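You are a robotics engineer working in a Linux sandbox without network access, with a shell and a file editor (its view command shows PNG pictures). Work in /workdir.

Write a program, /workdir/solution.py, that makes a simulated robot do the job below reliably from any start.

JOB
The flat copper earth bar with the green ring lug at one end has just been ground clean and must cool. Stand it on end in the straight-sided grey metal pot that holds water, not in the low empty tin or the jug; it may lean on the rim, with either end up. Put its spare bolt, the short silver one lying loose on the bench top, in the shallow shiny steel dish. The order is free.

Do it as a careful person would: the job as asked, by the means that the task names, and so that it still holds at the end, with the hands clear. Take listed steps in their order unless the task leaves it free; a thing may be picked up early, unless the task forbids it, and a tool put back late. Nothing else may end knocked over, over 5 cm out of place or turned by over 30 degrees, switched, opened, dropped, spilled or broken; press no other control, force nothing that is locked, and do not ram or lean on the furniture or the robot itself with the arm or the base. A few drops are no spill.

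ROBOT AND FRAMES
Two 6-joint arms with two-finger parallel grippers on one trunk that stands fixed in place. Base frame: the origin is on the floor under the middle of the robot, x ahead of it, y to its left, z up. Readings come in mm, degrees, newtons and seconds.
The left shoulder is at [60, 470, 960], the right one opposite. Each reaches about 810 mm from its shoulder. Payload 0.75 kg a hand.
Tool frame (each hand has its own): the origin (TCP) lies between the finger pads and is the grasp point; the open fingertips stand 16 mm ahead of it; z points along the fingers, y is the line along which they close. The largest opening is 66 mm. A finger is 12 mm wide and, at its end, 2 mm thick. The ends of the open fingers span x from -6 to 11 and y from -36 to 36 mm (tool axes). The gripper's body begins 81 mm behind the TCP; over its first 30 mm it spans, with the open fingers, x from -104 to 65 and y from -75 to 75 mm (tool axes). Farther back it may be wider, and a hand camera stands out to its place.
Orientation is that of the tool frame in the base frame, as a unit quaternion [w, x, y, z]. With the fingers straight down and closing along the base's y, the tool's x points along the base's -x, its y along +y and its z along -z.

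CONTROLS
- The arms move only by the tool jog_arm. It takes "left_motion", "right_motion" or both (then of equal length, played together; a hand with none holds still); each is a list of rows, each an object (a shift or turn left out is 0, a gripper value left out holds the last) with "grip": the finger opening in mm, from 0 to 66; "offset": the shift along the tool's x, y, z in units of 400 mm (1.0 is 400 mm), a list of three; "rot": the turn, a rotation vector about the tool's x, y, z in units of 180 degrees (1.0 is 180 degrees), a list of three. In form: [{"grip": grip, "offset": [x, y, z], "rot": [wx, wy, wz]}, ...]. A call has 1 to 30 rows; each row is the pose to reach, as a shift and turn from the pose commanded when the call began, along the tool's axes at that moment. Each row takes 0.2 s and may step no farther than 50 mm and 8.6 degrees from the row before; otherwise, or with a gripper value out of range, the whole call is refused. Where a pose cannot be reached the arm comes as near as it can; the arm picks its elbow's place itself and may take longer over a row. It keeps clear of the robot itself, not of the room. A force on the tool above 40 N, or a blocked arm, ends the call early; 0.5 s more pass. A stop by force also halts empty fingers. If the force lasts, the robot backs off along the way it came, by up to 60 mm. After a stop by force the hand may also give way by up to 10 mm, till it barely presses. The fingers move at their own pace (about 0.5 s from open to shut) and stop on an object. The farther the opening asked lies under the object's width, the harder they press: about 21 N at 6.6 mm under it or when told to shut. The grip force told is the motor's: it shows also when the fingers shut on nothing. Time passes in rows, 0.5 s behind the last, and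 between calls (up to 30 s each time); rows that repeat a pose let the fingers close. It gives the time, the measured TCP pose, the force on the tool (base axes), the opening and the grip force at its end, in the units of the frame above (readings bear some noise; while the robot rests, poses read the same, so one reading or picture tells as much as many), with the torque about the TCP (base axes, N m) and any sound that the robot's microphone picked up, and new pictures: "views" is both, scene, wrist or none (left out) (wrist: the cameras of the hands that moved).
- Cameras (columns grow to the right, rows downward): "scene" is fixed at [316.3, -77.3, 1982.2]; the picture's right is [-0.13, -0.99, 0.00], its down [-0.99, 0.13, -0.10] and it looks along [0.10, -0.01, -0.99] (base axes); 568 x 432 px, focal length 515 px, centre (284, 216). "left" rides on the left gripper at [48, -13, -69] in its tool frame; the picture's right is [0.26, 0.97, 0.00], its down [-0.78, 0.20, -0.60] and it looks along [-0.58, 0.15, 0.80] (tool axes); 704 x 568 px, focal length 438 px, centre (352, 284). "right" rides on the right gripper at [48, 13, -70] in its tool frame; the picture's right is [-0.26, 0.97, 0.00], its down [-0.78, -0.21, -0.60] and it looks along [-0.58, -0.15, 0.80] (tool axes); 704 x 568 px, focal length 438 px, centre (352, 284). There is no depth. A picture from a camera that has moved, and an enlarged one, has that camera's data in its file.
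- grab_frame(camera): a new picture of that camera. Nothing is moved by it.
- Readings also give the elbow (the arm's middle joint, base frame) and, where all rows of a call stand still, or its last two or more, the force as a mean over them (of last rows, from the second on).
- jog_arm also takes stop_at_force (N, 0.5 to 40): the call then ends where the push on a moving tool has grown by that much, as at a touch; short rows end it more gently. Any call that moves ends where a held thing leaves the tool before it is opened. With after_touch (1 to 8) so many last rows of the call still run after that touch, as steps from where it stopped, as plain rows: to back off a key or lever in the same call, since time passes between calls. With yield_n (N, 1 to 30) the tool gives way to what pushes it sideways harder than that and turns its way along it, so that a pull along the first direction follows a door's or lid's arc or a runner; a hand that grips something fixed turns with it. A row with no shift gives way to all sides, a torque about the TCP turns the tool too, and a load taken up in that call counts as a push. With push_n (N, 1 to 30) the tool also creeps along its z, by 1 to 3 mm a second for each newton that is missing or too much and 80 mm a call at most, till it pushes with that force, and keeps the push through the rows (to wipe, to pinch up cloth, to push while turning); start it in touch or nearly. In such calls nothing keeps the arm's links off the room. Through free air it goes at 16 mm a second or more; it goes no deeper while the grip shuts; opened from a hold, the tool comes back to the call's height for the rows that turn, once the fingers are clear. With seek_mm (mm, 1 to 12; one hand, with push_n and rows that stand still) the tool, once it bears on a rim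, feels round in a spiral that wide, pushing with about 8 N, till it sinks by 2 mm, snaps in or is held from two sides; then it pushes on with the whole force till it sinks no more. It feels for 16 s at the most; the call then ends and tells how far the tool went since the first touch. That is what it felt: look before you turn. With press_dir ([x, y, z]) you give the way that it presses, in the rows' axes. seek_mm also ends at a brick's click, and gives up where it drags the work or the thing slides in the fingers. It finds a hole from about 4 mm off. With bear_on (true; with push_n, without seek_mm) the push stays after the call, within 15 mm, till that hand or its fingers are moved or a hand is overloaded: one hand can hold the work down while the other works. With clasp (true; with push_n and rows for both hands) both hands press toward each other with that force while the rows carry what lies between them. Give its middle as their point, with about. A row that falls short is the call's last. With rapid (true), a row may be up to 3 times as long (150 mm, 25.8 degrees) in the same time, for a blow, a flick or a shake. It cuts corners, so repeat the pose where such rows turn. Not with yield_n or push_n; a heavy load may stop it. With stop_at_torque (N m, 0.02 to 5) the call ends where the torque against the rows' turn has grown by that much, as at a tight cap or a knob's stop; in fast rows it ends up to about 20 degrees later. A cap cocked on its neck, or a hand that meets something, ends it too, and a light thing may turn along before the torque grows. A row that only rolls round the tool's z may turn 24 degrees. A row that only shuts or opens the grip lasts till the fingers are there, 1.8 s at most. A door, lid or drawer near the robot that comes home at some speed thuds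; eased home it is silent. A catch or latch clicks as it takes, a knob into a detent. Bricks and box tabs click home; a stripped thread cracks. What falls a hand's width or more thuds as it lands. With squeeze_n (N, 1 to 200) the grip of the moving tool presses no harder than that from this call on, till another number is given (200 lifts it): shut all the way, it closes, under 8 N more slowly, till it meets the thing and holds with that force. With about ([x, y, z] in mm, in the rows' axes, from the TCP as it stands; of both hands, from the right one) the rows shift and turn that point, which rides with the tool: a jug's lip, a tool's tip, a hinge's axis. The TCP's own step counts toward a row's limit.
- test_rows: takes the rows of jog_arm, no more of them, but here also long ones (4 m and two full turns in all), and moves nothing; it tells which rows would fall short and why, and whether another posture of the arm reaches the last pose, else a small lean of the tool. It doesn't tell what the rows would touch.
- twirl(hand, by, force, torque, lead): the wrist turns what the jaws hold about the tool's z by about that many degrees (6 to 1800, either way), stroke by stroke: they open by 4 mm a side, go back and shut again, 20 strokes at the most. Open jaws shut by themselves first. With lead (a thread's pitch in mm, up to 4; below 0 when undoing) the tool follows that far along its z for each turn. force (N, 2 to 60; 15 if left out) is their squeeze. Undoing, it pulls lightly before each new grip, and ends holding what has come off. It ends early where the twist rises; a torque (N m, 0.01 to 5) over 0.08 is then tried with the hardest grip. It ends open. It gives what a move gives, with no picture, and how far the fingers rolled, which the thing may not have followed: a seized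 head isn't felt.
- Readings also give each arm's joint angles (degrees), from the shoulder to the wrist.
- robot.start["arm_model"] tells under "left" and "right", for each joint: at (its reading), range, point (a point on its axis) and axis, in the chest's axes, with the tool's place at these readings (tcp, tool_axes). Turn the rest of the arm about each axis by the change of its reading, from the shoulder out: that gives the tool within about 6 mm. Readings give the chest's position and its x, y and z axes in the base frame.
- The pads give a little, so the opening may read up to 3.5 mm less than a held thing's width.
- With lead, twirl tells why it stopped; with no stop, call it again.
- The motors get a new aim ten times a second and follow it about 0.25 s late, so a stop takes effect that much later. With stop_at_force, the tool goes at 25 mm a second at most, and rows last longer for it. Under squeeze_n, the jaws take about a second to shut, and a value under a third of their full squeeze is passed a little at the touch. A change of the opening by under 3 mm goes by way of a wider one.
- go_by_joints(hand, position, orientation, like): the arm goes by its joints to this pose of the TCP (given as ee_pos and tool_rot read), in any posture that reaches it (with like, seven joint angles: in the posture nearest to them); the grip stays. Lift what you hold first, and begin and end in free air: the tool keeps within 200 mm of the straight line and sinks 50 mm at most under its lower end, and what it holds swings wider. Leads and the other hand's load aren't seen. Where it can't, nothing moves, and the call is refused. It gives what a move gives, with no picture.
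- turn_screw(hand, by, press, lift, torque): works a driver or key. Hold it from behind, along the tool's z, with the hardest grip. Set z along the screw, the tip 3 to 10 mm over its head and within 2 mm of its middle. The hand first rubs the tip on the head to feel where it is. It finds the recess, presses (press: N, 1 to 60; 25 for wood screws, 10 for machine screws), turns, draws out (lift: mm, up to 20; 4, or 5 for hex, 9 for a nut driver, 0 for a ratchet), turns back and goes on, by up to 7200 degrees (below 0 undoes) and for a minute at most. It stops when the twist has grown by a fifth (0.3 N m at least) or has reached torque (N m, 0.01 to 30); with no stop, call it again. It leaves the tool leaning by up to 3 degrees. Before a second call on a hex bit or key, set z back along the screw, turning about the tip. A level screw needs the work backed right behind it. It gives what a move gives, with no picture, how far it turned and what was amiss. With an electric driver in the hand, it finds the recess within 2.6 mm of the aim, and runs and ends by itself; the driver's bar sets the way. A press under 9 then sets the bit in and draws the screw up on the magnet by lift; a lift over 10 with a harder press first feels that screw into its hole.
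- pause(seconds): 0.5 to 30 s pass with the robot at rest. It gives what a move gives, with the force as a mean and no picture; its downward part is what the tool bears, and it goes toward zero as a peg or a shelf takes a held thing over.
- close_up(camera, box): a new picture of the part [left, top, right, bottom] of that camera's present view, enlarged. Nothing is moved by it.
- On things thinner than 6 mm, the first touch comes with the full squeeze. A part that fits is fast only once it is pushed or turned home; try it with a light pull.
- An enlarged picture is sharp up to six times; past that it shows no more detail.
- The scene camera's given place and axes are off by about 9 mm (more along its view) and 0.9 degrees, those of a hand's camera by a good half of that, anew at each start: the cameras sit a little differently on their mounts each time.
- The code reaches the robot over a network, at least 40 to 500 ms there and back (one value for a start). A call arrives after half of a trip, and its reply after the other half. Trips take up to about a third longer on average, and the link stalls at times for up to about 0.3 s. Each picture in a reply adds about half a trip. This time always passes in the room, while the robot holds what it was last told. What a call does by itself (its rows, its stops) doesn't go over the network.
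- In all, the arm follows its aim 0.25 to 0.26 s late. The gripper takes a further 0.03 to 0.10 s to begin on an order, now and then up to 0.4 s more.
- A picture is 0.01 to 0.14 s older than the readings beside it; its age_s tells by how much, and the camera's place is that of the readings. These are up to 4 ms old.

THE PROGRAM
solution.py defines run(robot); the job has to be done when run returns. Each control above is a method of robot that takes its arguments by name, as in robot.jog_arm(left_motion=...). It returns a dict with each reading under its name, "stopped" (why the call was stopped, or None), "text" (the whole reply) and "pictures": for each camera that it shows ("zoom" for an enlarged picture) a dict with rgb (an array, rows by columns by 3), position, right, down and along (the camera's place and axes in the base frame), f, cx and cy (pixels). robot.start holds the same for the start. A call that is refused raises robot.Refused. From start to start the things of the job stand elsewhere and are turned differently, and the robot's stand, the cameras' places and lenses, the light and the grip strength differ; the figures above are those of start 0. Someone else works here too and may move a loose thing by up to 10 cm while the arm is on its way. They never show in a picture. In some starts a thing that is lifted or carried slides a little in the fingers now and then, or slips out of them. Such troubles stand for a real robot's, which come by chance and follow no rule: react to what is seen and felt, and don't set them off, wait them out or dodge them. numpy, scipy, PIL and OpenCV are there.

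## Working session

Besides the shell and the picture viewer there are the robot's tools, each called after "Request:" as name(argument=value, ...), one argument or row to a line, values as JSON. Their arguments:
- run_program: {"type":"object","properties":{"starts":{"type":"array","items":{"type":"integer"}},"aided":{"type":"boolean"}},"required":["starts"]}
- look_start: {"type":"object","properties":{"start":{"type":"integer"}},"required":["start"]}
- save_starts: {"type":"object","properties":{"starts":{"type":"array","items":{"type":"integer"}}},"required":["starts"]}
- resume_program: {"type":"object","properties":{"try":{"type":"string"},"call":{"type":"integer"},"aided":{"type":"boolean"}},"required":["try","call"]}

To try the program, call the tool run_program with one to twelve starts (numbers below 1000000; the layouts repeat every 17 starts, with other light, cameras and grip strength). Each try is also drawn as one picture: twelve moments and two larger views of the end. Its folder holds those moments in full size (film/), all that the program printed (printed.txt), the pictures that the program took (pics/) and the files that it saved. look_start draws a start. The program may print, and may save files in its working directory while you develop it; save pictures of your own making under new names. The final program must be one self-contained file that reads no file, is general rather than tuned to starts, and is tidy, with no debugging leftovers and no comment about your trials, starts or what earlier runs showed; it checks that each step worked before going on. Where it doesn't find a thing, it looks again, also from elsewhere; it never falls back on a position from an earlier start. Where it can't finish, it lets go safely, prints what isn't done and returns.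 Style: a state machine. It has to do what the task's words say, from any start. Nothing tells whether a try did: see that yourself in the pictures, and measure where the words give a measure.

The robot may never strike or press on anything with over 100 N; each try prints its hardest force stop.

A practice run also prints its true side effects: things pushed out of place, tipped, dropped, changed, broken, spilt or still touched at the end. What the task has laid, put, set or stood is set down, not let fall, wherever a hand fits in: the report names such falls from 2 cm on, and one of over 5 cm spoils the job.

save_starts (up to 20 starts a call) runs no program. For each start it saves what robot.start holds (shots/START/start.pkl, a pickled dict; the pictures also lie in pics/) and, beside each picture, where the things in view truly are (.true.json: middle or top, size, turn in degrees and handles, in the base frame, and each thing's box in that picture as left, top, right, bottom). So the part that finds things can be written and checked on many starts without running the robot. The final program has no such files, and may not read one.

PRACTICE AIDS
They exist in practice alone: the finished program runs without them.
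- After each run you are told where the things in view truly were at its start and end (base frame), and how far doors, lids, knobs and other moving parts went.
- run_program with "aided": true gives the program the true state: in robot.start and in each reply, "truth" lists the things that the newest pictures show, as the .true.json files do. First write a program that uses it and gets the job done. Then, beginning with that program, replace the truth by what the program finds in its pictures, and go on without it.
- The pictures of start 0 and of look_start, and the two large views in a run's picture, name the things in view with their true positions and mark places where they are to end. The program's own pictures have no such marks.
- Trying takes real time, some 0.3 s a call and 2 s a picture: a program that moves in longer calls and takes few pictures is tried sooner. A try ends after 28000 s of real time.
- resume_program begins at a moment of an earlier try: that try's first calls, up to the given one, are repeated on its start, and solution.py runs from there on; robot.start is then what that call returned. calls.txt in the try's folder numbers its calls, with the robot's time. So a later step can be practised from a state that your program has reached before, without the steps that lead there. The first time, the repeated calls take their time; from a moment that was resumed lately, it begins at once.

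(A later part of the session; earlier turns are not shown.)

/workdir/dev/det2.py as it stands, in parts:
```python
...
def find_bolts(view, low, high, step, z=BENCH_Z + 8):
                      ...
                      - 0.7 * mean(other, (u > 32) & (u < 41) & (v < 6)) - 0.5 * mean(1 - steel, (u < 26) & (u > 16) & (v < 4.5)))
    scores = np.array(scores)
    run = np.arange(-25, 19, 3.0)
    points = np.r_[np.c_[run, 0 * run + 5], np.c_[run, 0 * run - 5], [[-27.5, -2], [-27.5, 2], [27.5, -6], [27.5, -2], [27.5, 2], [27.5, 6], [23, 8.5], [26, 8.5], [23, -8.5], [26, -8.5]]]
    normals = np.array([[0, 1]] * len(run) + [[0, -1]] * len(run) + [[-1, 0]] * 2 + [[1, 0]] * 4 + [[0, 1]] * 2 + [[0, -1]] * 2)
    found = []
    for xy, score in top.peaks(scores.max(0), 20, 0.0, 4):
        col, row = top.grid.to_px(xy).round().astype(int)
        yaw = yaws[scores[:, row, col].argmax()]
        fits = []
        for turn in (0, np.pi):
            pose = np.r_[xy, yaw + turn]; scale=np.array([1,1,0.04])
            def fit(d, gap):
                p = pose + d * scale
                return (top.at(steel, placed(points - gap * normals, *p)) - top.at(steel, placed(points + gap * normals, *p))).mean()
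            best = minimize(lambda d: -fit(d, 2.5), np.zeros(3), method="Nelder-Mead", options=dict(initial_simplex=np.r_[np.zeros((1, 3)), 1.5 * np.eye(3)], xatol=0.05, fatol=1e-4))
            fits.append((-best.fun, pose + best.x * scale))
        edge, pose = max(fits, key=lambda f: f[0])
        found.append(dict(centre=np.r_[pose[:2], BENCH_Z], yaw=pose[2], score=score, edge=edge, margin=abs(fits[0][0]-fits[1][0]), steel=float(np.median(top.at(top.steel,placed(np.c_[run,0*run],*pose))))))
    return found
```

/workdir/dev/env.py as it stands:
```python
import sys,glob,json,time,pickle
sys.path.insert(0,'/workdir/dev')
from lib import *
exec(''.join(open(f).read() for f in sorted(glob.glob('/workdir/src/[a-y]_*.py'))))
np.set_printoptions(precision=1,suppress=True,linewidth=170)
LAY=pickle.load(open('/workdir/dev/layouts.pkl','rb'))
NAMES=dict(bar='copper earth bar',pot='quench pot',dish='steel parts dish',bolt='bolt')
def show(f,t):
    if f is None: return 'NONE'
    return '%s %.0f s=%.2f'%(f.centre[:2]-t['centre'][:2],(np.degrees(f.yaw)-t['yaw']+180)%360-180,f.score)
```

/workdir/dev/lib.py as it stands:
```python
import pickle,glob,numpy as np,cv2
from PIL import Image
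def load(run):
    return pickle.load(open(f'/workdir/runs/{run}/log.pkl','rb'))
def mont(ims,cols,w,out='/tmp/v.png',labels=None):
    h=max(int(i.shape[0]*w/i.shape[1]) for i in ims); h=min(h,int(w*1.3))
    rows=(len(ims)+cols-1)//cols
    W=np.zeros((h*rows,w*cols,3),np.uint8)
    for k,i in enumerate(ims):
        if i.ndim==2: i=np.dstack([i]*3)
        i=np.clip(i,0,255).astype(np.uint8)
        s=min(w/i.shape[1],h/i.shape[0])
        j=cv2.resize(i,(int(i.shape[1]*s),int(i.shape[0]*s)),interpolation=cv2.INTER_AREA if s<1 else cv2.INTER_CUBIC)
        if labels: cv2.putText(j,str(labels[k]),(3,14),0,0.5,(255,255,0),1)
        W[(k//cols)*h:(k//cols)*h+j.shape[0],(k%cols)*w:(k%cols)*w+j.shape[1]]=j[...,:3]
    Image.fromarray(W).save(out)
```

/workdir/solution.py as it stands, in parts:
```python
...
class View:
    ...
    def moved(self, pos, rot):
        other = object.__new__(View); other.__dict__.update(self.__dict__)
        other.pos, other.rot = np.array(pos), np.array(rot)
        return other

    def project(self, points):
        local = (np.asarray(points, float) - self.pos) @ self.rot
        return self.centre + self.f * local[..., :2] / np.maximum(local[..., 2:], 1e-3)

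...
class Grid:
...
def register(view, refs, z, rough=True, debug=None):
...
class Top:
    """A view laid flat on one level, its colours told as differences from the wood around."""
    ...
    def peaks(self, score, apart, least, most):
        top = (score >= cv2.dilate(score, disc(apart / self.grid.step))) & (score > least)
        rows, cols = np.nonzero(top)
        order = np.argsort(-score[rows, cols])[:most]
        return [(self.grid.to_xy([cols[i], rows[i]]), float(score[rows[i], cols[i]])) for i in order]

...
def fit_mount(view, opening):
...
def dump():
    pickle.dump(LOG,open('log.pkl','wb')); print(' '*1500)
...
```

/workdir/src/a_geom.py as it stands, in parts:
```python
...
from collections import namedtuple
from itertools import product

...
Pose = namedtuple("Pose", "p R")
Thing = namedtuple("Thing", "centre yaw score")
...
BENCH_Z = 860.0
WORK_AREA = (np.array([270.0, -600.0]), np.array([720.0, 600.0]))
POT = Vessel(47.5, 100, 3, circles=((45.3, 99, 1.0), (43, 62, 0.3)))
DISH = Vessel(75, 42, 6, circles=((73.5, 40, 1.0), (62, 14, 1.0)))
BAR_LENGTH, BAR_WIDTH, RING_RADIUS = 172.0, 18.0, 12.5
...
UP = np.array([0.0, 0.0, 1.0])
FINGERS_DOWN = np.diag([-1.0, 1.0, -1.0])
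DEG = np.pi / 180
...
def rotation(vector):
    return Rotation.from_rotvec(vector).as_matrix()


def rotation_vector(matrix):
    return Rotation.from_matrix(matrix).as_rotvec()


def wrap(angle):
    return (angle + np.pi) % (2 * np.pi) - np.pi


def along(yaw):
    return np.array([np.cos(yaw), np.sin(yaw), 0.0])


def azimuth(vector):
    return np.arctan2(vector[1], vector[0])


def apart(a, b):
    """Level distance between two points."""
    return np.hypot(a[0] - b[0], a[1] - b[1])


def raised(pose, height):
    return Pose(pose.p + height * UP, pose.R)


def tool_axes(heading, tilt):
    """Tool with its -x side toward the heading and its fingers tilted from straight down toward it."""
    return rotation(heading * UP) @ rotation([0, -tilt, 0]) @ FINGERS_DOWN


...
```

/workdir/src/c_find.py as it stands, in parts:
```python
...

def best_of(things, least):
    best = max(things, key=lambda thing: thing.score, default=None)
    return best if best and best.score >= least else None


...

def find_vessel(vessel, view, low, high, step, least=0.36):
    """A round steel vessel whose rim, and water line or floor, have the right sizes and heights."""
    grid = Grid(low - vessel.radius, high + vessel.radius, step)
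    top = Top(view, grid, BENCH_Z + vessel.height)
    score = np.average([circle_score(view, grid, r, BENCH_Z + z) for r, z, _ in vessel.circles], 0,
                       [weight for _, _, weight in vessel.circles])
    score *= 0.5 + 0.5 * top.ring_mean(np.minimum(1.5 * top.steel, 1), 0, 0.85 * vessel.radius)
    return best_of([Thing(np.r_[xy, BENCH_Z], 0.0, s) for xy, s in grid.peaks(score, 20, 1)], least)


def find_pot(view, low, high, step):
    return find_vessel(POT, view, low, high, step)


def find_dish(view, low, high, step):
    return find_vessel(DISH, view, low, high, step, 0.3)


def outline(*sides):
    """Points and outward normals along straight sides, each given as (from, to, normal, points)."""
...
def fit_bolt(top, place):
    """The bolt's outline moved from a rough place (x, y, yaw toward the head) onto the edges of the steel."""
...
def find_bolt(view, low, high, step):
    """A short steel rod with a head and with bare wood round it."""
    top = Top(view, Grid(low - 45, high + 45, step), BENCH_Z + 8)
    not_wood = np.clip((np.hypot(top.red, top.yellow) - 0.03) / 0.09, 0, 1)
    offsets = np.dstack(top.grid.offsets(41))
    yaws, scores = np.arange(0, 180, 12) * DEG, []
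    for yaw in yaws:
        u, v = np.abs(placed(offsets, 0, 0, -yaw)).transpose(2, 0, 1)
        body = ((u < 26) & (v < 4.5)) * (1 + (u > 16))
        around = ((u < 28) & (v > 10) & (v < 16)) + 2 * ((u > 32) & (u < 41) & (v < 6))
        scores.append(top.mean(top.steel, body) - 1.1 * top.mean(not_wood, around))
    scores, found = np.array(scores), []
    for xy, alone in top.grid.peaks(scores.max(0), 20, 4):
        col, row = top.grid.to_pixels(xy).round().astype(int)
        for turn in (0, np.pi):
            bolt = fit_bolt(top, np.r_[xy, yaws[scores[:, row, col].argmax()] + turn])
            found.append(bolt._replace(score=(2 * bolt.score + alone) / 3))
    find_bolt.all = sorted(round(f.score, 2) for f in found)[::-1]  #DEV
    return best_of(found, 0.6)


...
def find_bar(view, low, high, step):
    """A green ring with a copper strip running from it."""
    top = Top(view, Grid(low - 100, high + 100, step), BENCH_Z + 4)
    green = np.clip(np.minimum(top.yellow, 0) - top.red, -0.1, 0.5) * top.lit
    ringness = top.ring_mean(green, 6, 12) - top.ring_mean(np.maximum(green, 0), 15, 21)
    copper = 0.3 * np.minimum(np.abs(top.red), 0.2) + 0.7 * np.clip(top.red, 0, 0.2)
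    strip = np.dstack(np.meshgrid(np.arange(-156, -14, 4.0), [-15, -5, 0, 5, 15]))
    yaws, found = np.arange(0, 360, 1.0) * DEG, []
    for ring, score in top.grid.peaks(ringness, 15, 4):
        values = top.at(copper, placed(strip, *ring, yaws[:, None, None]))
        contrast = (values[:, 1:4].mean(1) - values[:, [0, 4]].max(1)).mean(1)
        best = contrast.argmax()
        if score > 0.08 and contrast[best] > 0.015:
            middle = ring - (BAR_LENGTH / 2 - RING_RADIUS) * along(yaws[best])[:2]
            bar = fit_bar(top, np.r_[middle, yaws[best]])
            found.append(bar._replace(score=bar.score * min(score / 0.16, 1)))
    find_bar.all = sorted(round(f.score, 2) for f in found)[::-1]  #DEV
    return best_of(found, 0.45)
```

```bash
cd /workdir/src; python3 - <<'E'
s=open('c_find.py').read()
s=s.replace('''def best_of(things, least):
    best = max(things, key=lambda thing: thing.score, default=None)
    return best if best and best.score >= least else None
''','''def ranked(things):
    return sorted(things, key=lambda thing: -thing.score)
''')
s=s.replace('def find_vessel(vessel, view, low, high, step, least=0.36):','def find_vessel(vessel, view, low, high, step):')
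s=s.replace('"""A round steel vessel whose rim, and water line or floor, have the right sizes and heights."""','"""Round steel vessels whose rim, and water line or floor, have the right sizes and heights."""')
s=s.replace("return best_of([Thing(np.r_[xy, BENCH_Z], 0.0, s) for xy, s in grid.peaks(score, 20, 1)], least)","return [Thing(np.r_[xy, BENCH_Z], 0.0, s) for xy, s in grid.peaks(score, 20, 3)]")
s=s.replace('''def find_pot(view, low, high, step):
    return find_vessel(POT, view, low, high, step)


def find_dish(view, low, high, step):
    return find_vessel(DISH, view, low, high, step, 0.3)


''','')
s=s.replace('''        for turn in (0, np.pi):
            bolt = fit_bolt(top, np.r_[xy, yaws[scores[:, row, col].argmax()] + turn])
            found.append(bolt._replace(score=(2 * bolt.score + alone) / 3))
    find_bolt.all = sorted(round(f.score, 2) for f in found)[::-1]  #DEV
    return best_of(found, 0.6)''','''        yaw = yaws[scores[:, row, col].argmax()]
        bolt = ranked(fit_bolt(top, np.r_[xy, yaw + turn]) for turn in (0, np.pi))[0]
        found.append(bolt._replace(score=(2 * bolt.score + alone) / 3))
    return ranked(found)''')
s=s.replace('"""A short steel rod with a head and with bare wood round it."""','"""Short steel rods with a head and with bare wood round them."""')
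s=s.replace('"""A green ring with a copper strip running from it."""','"""Green rings with a copper strip running from them."""')
s=s.replace('''    find_bar.all = sorted(round(f.score, 2) for f in found)[::-1]  #DEV
    return best_of(found, 0.45)
''','''    return ranked(found)


Finder = namedtuple("Finder", "search least")
FINDERS = {"pot": Finder(partial(find_vessel, POT), 0.4), "dish": Finder(partial(find_vessel, DISH), 0.33),
           "bar": Finder(find_bar, 0.45), "bolt": Finder(find_bolt, 0.68)}


def find_near(name, view, centre, radius, step=0.8):
    """The named thing, if the view shows it within the radius of that place."""
    search, least = FINDERS[name]
    found = [thing for thing in search(view, centre[:2] - radius, centre[:2] + radius, step)
             if apart(thing.centre, centre) < radius]
    note("find", name, [(t.centre[:2].round(), round(np.degrees(t.yaw)), round(float(t.score), 2)) for t in found[:2]])  #DEV
    return found[0] if found and found[0].score >= least else None
''')
open('c_find.py','w').write(s)
s=open('a_geom.py').read()
s=s.replace("from itertools import product","from functools import partial\nfrom itertools import product")
open('a_geom.py','w').write(s)
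E
cat > e_hand.py <<'E'
# ---------------------------------------------------------------- one arm

class Setback(Exception):
    """A step did not work; the bench has to be looked over again."""


class Hand:
    """One arm. Poses are true ones, in the map; `shift` and `twist` hold the readings' error."""

    WRIST, UPPER_ARM, FOREARM = 200.0, 305.8, 300.0

    def __init__(self, robot, side):
        self.robot, self.side = robot, side
        self.shoulder = np.add(robot.start["arm_model"][side]["point"][1], robot.start["chest position"])
        self.shift, self.twist = np.zeros(3), np.eye(3)
        self.mount, self.mount_fit = np.zeros(3), 0.4
        self.take(robot.start)
        self.order = self.read

    def take(self, reply):
        w, x, y, z = reply[self.side + "_tool_rot"]
        self.read = Pose(np.array(reply[self.side + "_ee_pos"], float), Rotation.from_quat([x, y, z, w]).as_matrix())
        self.opening = reply[self.side + "_grip_width"]
        self.reply = reply

    @property
    def pose(self):
        return Pose(self.read.p + self.shift, self.twist @ self.read.R)

    def as_read(self, pose):
        return Pose(pose.p - self.shift, self.twist.T @ pose.R)

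    def outward(self, point):
        return azimuth(point - self.shoulder)

    def room(self, pose):
        """About how many mm the arm is from its nearest limit or singular posture at this pose."""
        wrist = pose.p - self.shift - self.WRIST * pose.R[:, 2] - self.shoulder
        reach = np.linalg.norm(wrist)
        cosine = (reach ** 2 + self.FOREARM ** 2 - self.UPPER_ARM ** 2) / (2 * reach * self.FOREARM)
        rise = np.arcsin(wrist[2] / reach) - np.arccos(min(cosine, 1))
        x, y, z = (np.cos(rise) * along(azimuth(wrist)) + np.sin(rise) * UP) @ pose.R
        pitch, spin = np.arccos(z) / DEG, abs(np.arctan2(y, -x)) / DEG
        return min(598 - reach, 4 * (123 - pitch), 3 * (pitch - 15), 3 * (168 - spin))

    def within_reach(self, pose):
        """The pose, drawn toward the shoulder as far as the arm needs."""
        inward = -along(self.outward(pose.p))
        options = [Pose(pose.p + d * inward, pose.R) for d in range(0, 200, 10)]
        return max(options, key=lambda option: min(self.room(option), 10))

    def path(self, a, b, step, turn):
        """Poses on the straight way from a to b that turn the way round which the wrist allows."""
        def split(pose):
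            _, _, z, w = Rotation.from_matrix(pose.R @ FINGERS_DOWN).as_quat()
            radial = self.outward(pose.p - self.WRIST * pose.R[:, 2])
            heading = radial + wrap(2 * np.arctan2(z, w) - radial)
            return np.r_[pose.p, heading, rotation_vector(rotation(-heading * UP) @ pose.R @ FINGERS_DOWN)]

        start, change = split(a), split(b) - split(a)
        count = int(max(np.linalg.norm(change[:3]) / step, (abs(change[3]) + np.linalg.norm(change[4:])) / turn)) + 1
        return [Pose(x[:3], rotation(x[3] * UP) @ rotation(x[4:]) @ FINGERS_DOWN)
                for x in start + change * np.linspace(0, 1, count + 1)[1:, None]]

    def play(self, poses, grip=None, **options):
        """Command these poses (as the arm reads them), one a row."""
        for first in range(0, len(poses), 30):
            part = poses[first:first + 30]
            rows = [{"offset": (self.order.R.T @ (pose.p - self.order.p) / 400).tolist(),
                     "rot": (rotation_vector(self.order.R.T @ pose.R) / np.pi).tolist()} for pose in part]
            if grip is not None:
                rows[0]["grip"] = float(grip)
            self.take(self.robot.jog_arm(**{self.side + "_motion": rows}, **options))
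            fell_short = np.linalg.norm(self.read.p - part[-1].p) > 30 or "short" in self.reply["text"]
            self.order = self.read if self.reply["stopped"] or fell_short else part[-1]
            trace(self)  #DEV
            if self.reply["stopped"]:
                raise Setback(f"the {self.side} arm was stopped: {self.reply['stopped']}")

    def move(self, target, step=35, turn=7.5 * DEG, **options):
        self.play(self.path(self.order, self.as_read(target), step, turn), **options)

    def nudge(self, target, step=12, **options):
        """Move by just what is missing to the target, so that the joints' lag is made up for."""
        goal = self.as_read(target)
        self.play(self.path(self.order, Pose(self.order.p + goal.p - self.read.p, goal.R @ self.read.R.T @ self.order.R),
                            step, 4 * DEG), **options)

    def rise(self, height, step=20, **options):
        self.move(self.within_reach(raised(self.pose, height)), step, **options)

    def set_grip(self, opening, rows=3, **options):
        self.play([self.order] * rows, opening, **options)

    def lower_to_touch(self, gap, doubt):
        """Go down in small steps till the hand stops following; the touch is `gap` below, give or take `doubt`."""
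        start = self.read.p[2]
        for _ in range(40):
            before = self.read.p[2]
            self.play([raised(self.order, -2)] * 2)
            left = gap - (start - self.read.p[2])
            stalled = before - self.read.p[2] < 0.5
            if stalled and (left < doubt or self.read.p[2] - self.order.p[2] > 16) or left < -2 * doubt - 5:
                break
        return gap - (start - self.read.p[2])

    def camera(self):
        """A new picture, with the camera's place in the tool frame."""
        self.take(self.robot.grab_frame(camera=self.side))
        view = View(self.reply["pictures"][self.side])
        return view.moved(self.read.R.T @ (view.p - self.read.p) + self.mount, self.read.R.T @ view.R)

    def look(self, bench_map, doubt=30):
        """A new picture, placed in the map; it also corrects the hand's pose."""
        self.local = local = self.camera()
        if self.mount_fit < 0.75 and self.opening > 22:
            shift, fit = fit_mount(local, self.opening)
            note("mount", self.mount + shift, round(fit, 2))  #DEV
            if fit > self.mount_fit:
                self.mount, self.mount_fit, local.p = self.mount + shift, fit, local.p + shift
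        guess = local.moved(self.pose.p + self.pose.R @ local.p, self.pose.R @ local.R)
        view = register(guess, bench_map, doubt) or register(guess, bench_map, 90)
        self.sure = False
        if view:
            R = view.R @ local.R.T
            shift, twist = view.p - R @ local.p - self.read.p, R @ self.read.R.T
            self.sure = abs(shift[2]) < 35 and np.linalg.norm(rotation_vector(twist)) < 16 * DEG
            if self.sure:
                self.shift, self.twist = shift, twist
        note("look", self.sure, self.shift, np.degrees(rotation_vector(self.twist)), getattr(register, "info", None), "pose", self.pose.p)  #DEV
        keep("view", (view if self.sure else guess, local, self.pose))  #DEV
        return view if self.sure else guess

    def park(self):
        """Stand beside the work, out of the fixed camera's way."""
        target = Pose(self.shoulder * [0, 1, 0] + [280, 20 * np.sign(self.shoulder[1]), 1160], tool_axes(0, 0))
        if np.linalg.norm(self.order.p - target.p) > 30:
            self.play(self.path(self.order, target, 40, 7.5 * DEG), 66, squeeze_n=200)


# ---------------------------------------------------------------- choosing poses

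def hand_hull(opening):
    """Points on the outside of the fingers, the gripper's body and its camera, in the tool frame."""
    points = []
    for back in np.linspace(0, 97, 7):
        half = opening / 2 + 2 + 0.42 * back
        points += product((-1 - min(0.35 * back, 30), 9 + min(0.2 * back, 20)), (-half, 0, half), [16 - back])
    points += product(np.linspace(-104, 65, 8), np.linspace(-75, 75, 7), (-81, -111))
    points += product((45, 70), (-35, 0, 35), [-60])
    return np.array(points)


def clearance(pose, opening, vessels):
    """Least distance from the hand to these vessels, each given with its centre."""
    points = pose.p + hand_hull(opening) @ pose.R.T
    gaps = [np.hypot(np.maximum(np.hypot(*(points - centre)[:, :2].T) - vessel.radius, 0),
                     np.maximum(points[:, 2] - BENCH_Z - vessel.height, 0)).min() for vessel, centre in vessels]
    return min(gaps, default=np.inf)


def shortfall(value, wanted):
    return max(wanted - value, 0) ** 2 / wanted


def tips_at(point, axes):
    """The pose with these axes whose lowest fingertip edge is at the point."""
    x = 4.2 + np.clip(-axes[2, 0] / (8 * DEG), -1, 1) * 4.8
    return Pose(point - axes @ [x, 0, 16], axes)


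Grasp = namedtuple("Grasp", "turn tilt")


def choose_grasp(hand, spot, yaw, opening, vessels, dislike):
    """The turn from the thing's yaw, and the tilt, with which to pinch it at the spot."""
    def cost(grasp):
        pose = tips_at(spot, tool_axes(yaw + grasp.turn, grasp.tilt))
        room = min(hand.room(pose), hand.room(raised(pose, 40)))
        return (dislike(grasp) + 200 * abs(np.sin(grasp.turn)) + 2 * shortfall(room, 25)
                + 5 * shortfall(clearance(pose, opening, vessels), 30))

    turns = np.add.outer([0, 180], [0, -15, 15]).ravel() * DEG
    return min((Grasp(*pair) for pair in product(turns, np.arange(-20, 31, 10) * DEG)), key=cost)


E
cat > f_job.py <<'E'
# ---------------------------------------------------------------- the job

BAR_INSET = 35.0
BAR_OPENING, BOLT_OPENING = 36.0, 28.0
CARRY_Z = BENCH_Z + POT.height + 165


class Job:
    """A state machine: each state is a method that returns the next state, or None at the end."""

    def __init__(self, robot):
        self.robot = robot
        self.hands = [Hand(robot, "left"), Hand(robot, "right")]
        self.hand = None
        self.map, self.things = [], {}
        self.done = {"bolt": False, "bar": False}
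        self.tries = {"bolt": 0, "bar": 0}

    def run(self):
        state = self.survey
        while state:
            note("==", state.__name__)  #DEV
            try:
                state = state()
            except Setback as setback:
                print(f"{state.__name__}: {setback}")
                state = self.back_off

    # -------- looking

    def close_up(self, centre, radius):
        scene = self.map[0]
        half = radius * scene.f / ((centre - scene.p) @ scene.R[:, 2]) * scene.size / scene.size[1]
        middle = np.clip(scene.project(centre), half, scene.size - half)
        box = np.r_[middle - half, middle + half].round().astype(int).tolist()
        self.map.append(View(self.robot.close_up(camera="scene", box=box)["pictures"]["zoom"]))
        return self.map[-1]

    def locate(self, name):
        search, least = FINDERS[name]
        for rough in search(self.map[0], *WORK_AREA, 1.8)[:3]:
            if rough.score > 0.75 * least:
                thing = find_near(name, self.close_up(rough.centre, 150), rough.centre, 25)
                if thing:
                    return thing
        return None

    def vessels(self):
        return [(vessel, self.things[name].centre) for name, vessel in (("pot", POT), ("dish", DISH))
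                if self.things.get(name)]

    def survey(self):
        for hand in self.hands:
            hand.park()
        self.map = [View(self.robot.grab_frame(camera="scene")["pictures"]["scene"])]
        self.things = {name: self.locate(name) for name in FINDERS}
        for name, state in (("bolt", self.pick_bolt), ("bar", self.pick_bar)):
            if self.things[name] and self.tries[name] < 3:
                self.tries[name] += 1
                return state
        return None

    def back_off(self):
        self.hand.rise(60)
        return self.survey

    # -------- picking up

    def pinch(self, name, offset, opening, dislike):
        """Bring the open fingers down round a lying thing, `offset` from its middle, and shut them."""
        thing = self.things[name]
        hand = self.hand = min(self.hands, key=lambda hand: apart(hand.shoulder, thing.centre))

        def spot():
            return thing.centre + offset * along(thing.yaw)

        def above(height):
            return tips_at(spot() + height * UP, tool_axes(thing.yaw + grasp.turn, grasp.tilt))

        grasp = choose_grasp(hand, spot(), thing.yaw, opening, self.vessels(), dislike)
        note("grasp", np.degrees(grasp), hand.room(above(0)), clearance(above(0), opening, self.vessels()))  #DEV
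        heading = thing.yaw + grasp.turn
        back = 45 if name == "bolt" else 0
        over = thing.centre - (BAR_LENGTH / 2 - 30 if name == "bar" else 10) * along(heading) + 170 * UP
        hand.move(hand.within_reach(Pose(over, tool_axes(heading, 0))))
        thing = find_near(name, hand.look(self.map, 70), thing.centre, 20)
        if not thing:
            raise Setback(f"the {name} is not where it was")
        hand.move(above(50), 20, grip=opening)
        for height in (15, 6):
            view = hand.look(self.map)
            note("refit", self.refit(name, view, thing))  #DEV
            hand.nudge(above(height))
        view = hand.look(self.map)
        note("refit", self.refit(name, view, thing), "miss", hand.pose.p - above(6).p)  #DEV
        left = hand.lower_to_touch(hand.pose.p[2] - above(0).p[2], 4)
        note("touch", left)  #DEV
        hand.set_grip(0, squeeze_n=200)
        return grasp

    def refit(self, name, view, thing):  #DEV
        top = Top(view, Grid(thing.centre - 110, thing.centre + 110, 0.6), BENCH_Z + (8 if name == "bolt" else 4))  #DEV
        t = (fit_bolt if name == "bolt" else fit_bar)(top, np.r_[thing.centre[:2], thing.yaw])  #DEV
        return t.centre - thing.centre, round(np.degrees(t.yaw - thing.yaw), 1), round(t.score, 2)  #DEV

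    def pick_bolt(self):
        self.pinch("bolt", 3.5, BOLT_OPENING, lambda grasp: abs(grasp.tilt / DEG - 10) / 2)
        self.hand.rise(100)
        if not 5 < self.hand.opening < 20:
            raise Setback("the bolt is not in the fingers")
        return self.place_bolt

    def place_bolt(self):
        hand, dish = self.hand, self.things["dish"]

        def above(height):
            return tips_at(dish.centre + (DISH.floor + height) * UP, axes)

        def cost(option):
            pose = tips_at(dish.centre + DISH.floor * UP, tool_axes(*option))
            return (abs(option[1] / DEG - 10) + 2 * shortfall(hand.room(raised(pose, 90)), 25) + abs(wrap(option[0] - radial)) * 5
                    + 5 * shortfall(clearance(pose, BOLT_OPENING, [(POT, self.things["pot"].centre)]), 30))

        radial = hand.outward(dish.centre)
        heading, tilt = min(product(radial + np.arange(-60, 61, 20) * DEG, np.arange(0, 41, 10) * DEG), key=cost)
        axes = tool_axes(heading, tilt)
        note("place", np.degrees([heading - radial, tilt]))  #DEV
        hand.move(hand.within_reach(Pose(dish.centre - 60 * along(heading) + 130 * UP, tool_axes(heading, 0))), 25)
        dish = find_near("dish", hand.look(self.map, 50), dish.centre, 120, 1.2)
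        if not dish:
            raise Setback("the dish is not where it was")
        hand.move(above(60), 20)
        hand.look(self.map)
        hand.nudge(above(14))
        hand.look(self.map)
        note("touch", hand.lower_to_touch(hand.pose.p[2] - above(0).p[2], 8))  #DEV
        hand.set_grip(BOLT_OPENING)
        hand.rise(100)
        hand.look(self.map)
        return self.survey

    def pick_bar(self):
        def dislike(grasp):
            return abs(grasp.tilt / DEG - 20) / 2 if np.cos(grasp.turn) > 0 else 20 + abs(grasp.tilt / DEG + 10) / 2

        self.pinch("bar", BAR_INSET - BAR_LENGTH / 2, BAR_OPENING, dislike)
        hand = self.hand
        if not 14 < hand.opening < 21:
            raise Setback("the bar is not in the fingers")
        hand.set_grip(0, squeeze_n=7)
        hand.rise(170, 10)
        hand.set_grip(0, squeeze_n=200)
        hand.camera()  #DEV
        return self.place_bar

    def place_bar(self):
        hand, pot = self.hand, self.things["pot"]
        radial = hand.outward(pot.centre)
        turned = wrap(azimuth(-hand.pose.R[:, 0]) - hand.outward(hand.pose.p))
        lean = 20 * DEG

        def holding(foot, heading, tilt, bend):
            axes = tool_axes(heading, -tilt)
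            return Pose(foot - axes @ ([4, 0, 14] + (BAR_LENGTH - BAR_INSET) * np.array([-np.sin(bend), 0, np.cos(bend)])), axes)

        def cost(option):
            heading, tilt = radial + option[0], option[1]
            room = min(hand.room(holding(pot.centre + z * UP, heading, tilt, tilt - lean)) for z in (0, 125))
            return tilt / DEG + 2 * shortfall(room, 25) + 3 * abs(option[0] - turned)

        spins = np.outer([-1, 1], np.arange(120, 161, 10)).ravel() * DEG
        spin, tilt = min(product(spins, np.arange(20, 51, 5) * DEG), key=cost)
        heading = radial + spin
        note("place", np.degrees([spin, tilt]))  #DEV
        here = hand.pose.p
        hand.move(hand.within_reach(Pose(np.r_[here[:2], CARRY_Z], tool_axes(hand.outward(here) + spin, -tilt))), 20, 6 * DEG)
        hand.camera()  #DEV
        hand.set_grip(0, 6, squeeze_n=5)
        hand.set_grip(0, squeeze_n=200)
        hand.look(self.map, 70)
        bend = tilt - lean
        hand.move(holding(pot.centre + 128 * UP, heading, tilt, bend), 20)
        view = hand.look(self.map)
        pot = find_near("pot", view, pot.centre, 120, 1.2) or pot
        hand.nudge(holding(pot.centre + 75 * UP, heading, tilt, bend))
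        hand.look(self.map)
        hand.nudge(holding(pot.centre + 18 * UP, heading, tilt, bend))
        hand.look(self.map)
        note("touch", hand.lower_to_touch(hand.pose.p[2] - holding(pot.centre + POT.floor * UP, heading, tilt, bend).p[2], 10))  #DEV
        hand.camera()  #DEV
        hand.set_grip(BAR_OPENING)
        hand.camera()  #DEV
        hand.move(hand.within_reach(Pose(hand.pose.p - 85 * hand.pose.R[:, 2], hand.pose.R)), 15)
        hand.look(self.map)
        return self.survey


def run(robot):
    Job(robot).run()
E
cat > z_dev.py <<'E'


# ---- dev harness
import pickle as _pk, time as _time, sys as _sys, traceback as _tb
_LOG, _TXT = [], []
np.set_printoptions(precision=1, suppress=True, linewidth=200)
def note(*a):
    _TXT.append(' '.join(str(round(float(x), 2)) if isinstance(x, (float, np.floating)) else str(x) for x in a))
def keep(tag, x):
    if tag == 'view':
        x = dict(p=x[0].p, R=x[0].R, lp=x[1].p, lR=x[1].R, pose=tuple(x[2]))
    _LOG.append((tag, x))
def trace(h):
    d, k = h.reply, h.side
    extra = [l[:160] for l in d['text'].split('\n') if not l.startswith(('left_', 'right_', 'time_s', 'chest', 'truth')) and 'joints allow' not in l and l.strip()]
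    note(f"  [{len(_LOG)}] {k[0]} t={d['time_s']:.0f} p={h.pose.p} lag={h.read.p-h.order.p} F={d[k+'_ft_force']} w={h.opening} q={np.delete(d[k+'_joint angles'],2).round().astype(int)}", extra or '')
class _Spy:
    def __init__(s, r): s._r = r; s.start = r.start; s.Refused = r.Refused; _LOG.append(('start', r.start))
    def __getattr__(s, n):
        f = getattr(s._r, n)
        def call(**k):
            o = f(**k); _LOG.append((n, o))
            if o.get('pictures'):
                t = [t for t in o.get('truth', []) if t['name'] in ('copper earth bar', 'bolt')]
                note(f'  [{len(_LOG)-1}] pic', list(o['pictures']), [(x['name'][-4:], x['centre'], x['yaw'], x['tilt'], x['foot_top_z']) for x in t if x['foot_top_z'][1] > 880] or '')
            return o
        return call
_run = run
def run(robot):
    try:
        _run(_Spy(robot))
    except Exception:
        note(_tb.format_exc()); print(_tb.format_exc()[-300:])
    note('cpu', _time.process_time())
    open('trace.txt', 'w').write('\n'.join(_TXT)); _pk.dump(_LOG, open('log.pkl', 'wb'))
E
cat > ../dev/build.sh <<'E'
#!/bin/bash
# build.sh dev|final
cd /workdir/src
if [ "$1" = final ]; then cat [a-y]_*.py | grep -v '#DEV' > ../solution.py; else cat [a-z]_*.py > ../solution.py; fi
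python3 -c "import ast;ast.parse(open('/workdir/solution.py').read())" && wc -l ../solution.py
E
chmod +x ../dev/build.sh; ../dev/build.sh dev; sed -i "s|^exec(''.join|note=lambda *a:None\nexec(''.join|" ../dev/env.py
```

```text
879 ../solution.py
```

Request:
run_program(
  starts=[2],
  aided=true,
)

```text
start 2: the program ran to its end; ended at 21 s after 9 calls; force stops 0; side effects: none; picture: runs/009_start2/film.png
truly, at the start (base frame, mm): copper earth bar middle [486.0, 226.0, 862.0], turned 2.0 degrees; quench pot middle [549.0, 103.0, 910.0], turned -175.0 degrees; bolt middle [482.0, -366.0, 868.0], turned 81.0 degrees; steel parts dish middle [470.0, -163.0, 881.0], turned -37.0 degrees
truly, at the end (base frame, mm): copper earth bar middle [486.0, 226.0, 862.0], turned 2.0 degrees; quench pot middle [549.0, 103.0, 910.0], turned -175.0 degrees; bolt middle [482.0, -366.0, 868.0], turned 81.0 degrees; steel parts dish middle [470.0, -163.0, 881.0], turned -37.0 degrees; rag drawer middle [533.0, -368.0, 753.0], slid to 0.0 (shut 0.0, open 320.0); vice jaw middle [358.0, -585.0, 930.0], slid to 0.0 (shut 0.0, open 80.0); steel base plate middle [710.0, -195.0, 865.0], turned -90.0 degrees; paint brush middle [770.0, -295.0, 868.0], turned 11.0 degrees; vice screw bar middle [283.0, -585.0, 906.0], turned to 0.0 degrees (shut 0.0, open 200.0); shackle middle [712.0, -592.0, 868.0], turned -20.0 degrees; sanding block middle [675.0, -75.0, 875.0], turned -32.0 degrees; nut middle [780.0, -95.0, 865.0], turned -70.0 degrees; hammer middle [790.0, -405.0, 876.0], turned -8.0 degrees; nut middle [770.0, -60.0, 865.0], turned -90.0 degrees; washer middle [880.0, -240.0, 861.0], turned -90.0 degrees; hand brush middle [850.0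, -525.0, 899.0], turned 3.0 degrees
truly, parts that move: vice jaw slides from 0 (shut) to 80 (open) mm: 0 at the start, 0 to 0 on the way, 0 at the end; vice screw bar turns from 0 (shut) to 200 (open) degrees: 0 at the start, 0 to 0 on the way, 0 at the end; rag drawer slides from 0 (shut) to 320 (open) mm: 0 at the start, 0 to 0 on the way, 0 at the end
n.py", line 568, in camera
    self.take(self.robot.grab_frame(camera=self.side))
    ~~~~~~~~~^^^^^^^^^^^^^^^^^^^^^^^^^^^^^^^^^^^^^^^^^
  File "solution.py", line 480, in take
    w, x, y, z = reply[self.side + "_tool_rot"]
                 ~~~~~^^^^^^^^^^^^^^^^^^^^^^^^^
KeyError: 'right_tool_rot'
```

```bash
cd /workdir/dev; cat ../runs/009_start2/trace.txt | head -30; python3 -c "
from lib import *
L=load('009_start2')
for t,r in L:
    if isinstance(r,dict) and 'text' in r: print(t,[k for k in r], r['text'][:100].replace('\n','|'))
" | cut -c1-330
```

```text
== survey
  [2] l t=3 p=[ 281.2  491.4 1156.2] lag=[ 1.2  1.4 -3.8] F=[3.9, -0.4, -3.0] w=65.8 q=[ -6 -22  94   1 110  -6] 
  [3] r t=6 p=[ 281.1 -488.8 1157.6] lag=[ 1.1  1.2 -2.4] F=[-2.2, 1.3, -9.7] w=66.1 q=[ -6 -22  94   1 110  -5] 
  [3] pic ['scene'] 
  [4] pic ['zoom'] 
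find pot [(array([555., 104.]), 0, 0.82)]
  [5] pic ['zoom'] 
find dish [(array([ 480., -160.]), 0, 0.68)]
  [6] pic ['zoom'] 
find bar [(array([494., 224.]), 3, 0.8)]
  [7] pic ['zoom'] 
find bolt [(array([ 494., -361.]), 263, 0.93)]
== pick_bolt
grasp [ 0. 10.] 126.66 57.89
  [9] r t=21 p=[ 492.1 -353.8 1029.8] lag=[-3.2 -2.8 -0.2] F=[-17.5, -4.9, -6.1] w=66.1 q=[ 15  18  72   1  90 112] 
  [9] pic ['right'] 
Traceback (most recent call last):
  File "solution.py", line 875, in run
    _run(_Spy(robot))
    ~~~~^^^^^^^^^^^^^
  File "solution.py", line 844, in run
    Job(robot).run()
    ~~~~~~~~~~~~~~^^
  File "solution.py", line 669, in run
    state = state()
  File "solution.py", line 752, in pick_bolt
    self.pinch("bolt", 3.5, BOLT_OPENING, lambda grasp: abs(grasp.tilt / DEG - 10) / 2)
    ~~~~~~~~~~^^^^^^^^^^^^^^^^^^^^^^^^^^^^^^^^^^^^^^^^^^^^^^^^^^^^^^^^^^^^^^^^^^^^^^^^^
  File "solution.py", line 731, in pinch
    thing = find_near(name, hand.look(self.map, 70), thing.centre, 20)
start ['stopped', 'text', 'time_s', 'left_ee_pos', 'left_tool_rot', 'left_ft_force', 'left_torque', 'left_grip_width', 'left_finger_force', 'left_joint angles', 'left_elbow', 'right_ee_pos', 'right_tool_rot', 'right_ft_force', 'right_torque', 'right_grip_width', 'right_finger_force', 'right_joint angles', 'right_elbow', 'chest p
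jog_arm ['stopped', 'text', 'time_s', 'left_ee_pos', 'left_tool_rot', 'left_ft_force', 'left_torque', 'left_grip_width', 'left_finger_force', 'left_joint angles', 'left_elbow', 'right_ee_pos', 'right_tool_rot', 'right_ft_force', 'right_torque', 'right_grip_width', 'right_finger_force', 'right_joint angles', 'right_elbow', "left 
jog_arm ['stopped', 'text', 'time_s', 'left_ee_pos', 'left_tool_rot', 'left_ft_force', 'left_torque', 'left_grip_width', 'left_finger_force', 'left_joint angles', 'left_elbow', 'right_ee_pos', 'right_tool_rot', 'right_ft_force', 'right_torque', 'right_grip_width', 'right_finger_force', 'right_joint angles', 'right_elbow', "right
grab_frame ['stopped', 'text', 'taken', 'truth', 'pictures'] taken
close_up ['stopped', 'text', '3.04 times; it has an f, cx and cy of its own', 'truth', 'pictures'] 3.04 times; it has an f, cx and cy of its own
close_up ['stopped', 'text', '3.28 times; it has an f, cx and cy of its own', 'truth', 'pictures'] 3.28 times; it has an f, cx and cy of its own
close_up ['stopped', 'text', '2.99 times; it has an f, cx and cy of its own', 'truth', 'pictures'] 2.99 times; it has an f, cx and cy of its own
close_up ['stopped', 'text', '3.44 times; it has an f, cx and cy of its own', 'truth', 'pictures'] 3.44 times; it has an f, cx and cy of its own
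jog_arm ['stopped', 'text', 'time_s', 'left_ee_pos', 'left_tool_rot', 'left_ft_force', 'left_torque', 'left_grip_width', 'left_finger_force', 'left_joint angles', 'left_elbow', 'right_ee_pos', 'right_tool_rot', 'right_ft_force', 'right_torque', 'right_grip_width', 'right_finger_force', 'right_joint angles', 'right_elbow', "right
grab_frame ['stopped', 'text', 'taken', 'truth', 'pictures'] taken
```

```bash
cd /workdir/src; sed -i 's|        self.take(self.robot.grab_frame(camera=self.side))|        self.play([self.order], views="wrist")|' e_hand.py; sed -i 's|    note(f"  \[{len(_LOG)}\] {k\[0\]}|    if not d.get("pictures"): note(f"  [{len(_LOG)-1}] {k[0]}|' z_dev.py; ../dev/build.sh dev
```

```text
879 ../solution.py
```

Request:
run_program(
  starts=[2],
  aided=true,
)

```text
start 2: the program ran to its end; ended at 207 s after 96 calls; force stops 0; side effects: bolt on the floor; bolt was dropped, not set down; bolt was let fall 18 cm into its place; picture: runs/010_start2/film.png
truly, at the start (base frame, mm): copper earth bar middle [486.0, 226.0, 862.0], turned 2.0 degrees; quench pot middle [549.0, 103.0, 910.0], turned -175.0 degrees; bolt middle [482.0, -366.0, 868.0], turned 81.0 degrees; steel parts dish middle [470.0, -163.0, 881.0], turned -37.0 degrees
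truly, at the end (base frame, mm): copper earth bar middle [528.0, 136.0, 948.0], turned -52.0 degrees; quench pot middle [549.0, 103.0, 910.0], turned -175.0 degrees; bolt middle [342.0, -178.0, 7.0], turned 7.0 degrees; steel parts dish middle [470.0, -163.0, 881.0], turned -37.0 degrees; vice jaw middle [358.0, -585.0, 930.0], slid to 0.0 (shut 0.0, open 80.0); vice screw bar middle [283.0, -585.0, 906.0], turned to 0.0 degrees (shut 0.0, open 200.0)
truly, parts that move: vice jaw slides from 0 (shut) to 80 (open) mm: 0 at the start, 0 to 0 on the way, 0 at the end; vice screw bar turns from 0 (shut) to 200 (open) degrees: 0 at the start, 0 to 0 on the way, 0 at the end; rag drawer slides from 0 (shut) to 320 (open) mm: 0 at the start, 0 to 0 on the way, 0 at the end; tool drawer slides from 0 (shut) to 320 (open) mm: 0 at the start, 0 to 0 on the way, 0 at the end
pick_bolt: the bolt is not in the fingers
back_off: the right arm was stopped: stopped in row 1 (right hand): the held thing left the tool; the commanded pose is now the measured one
place_bolt: the dish is not where it was
```

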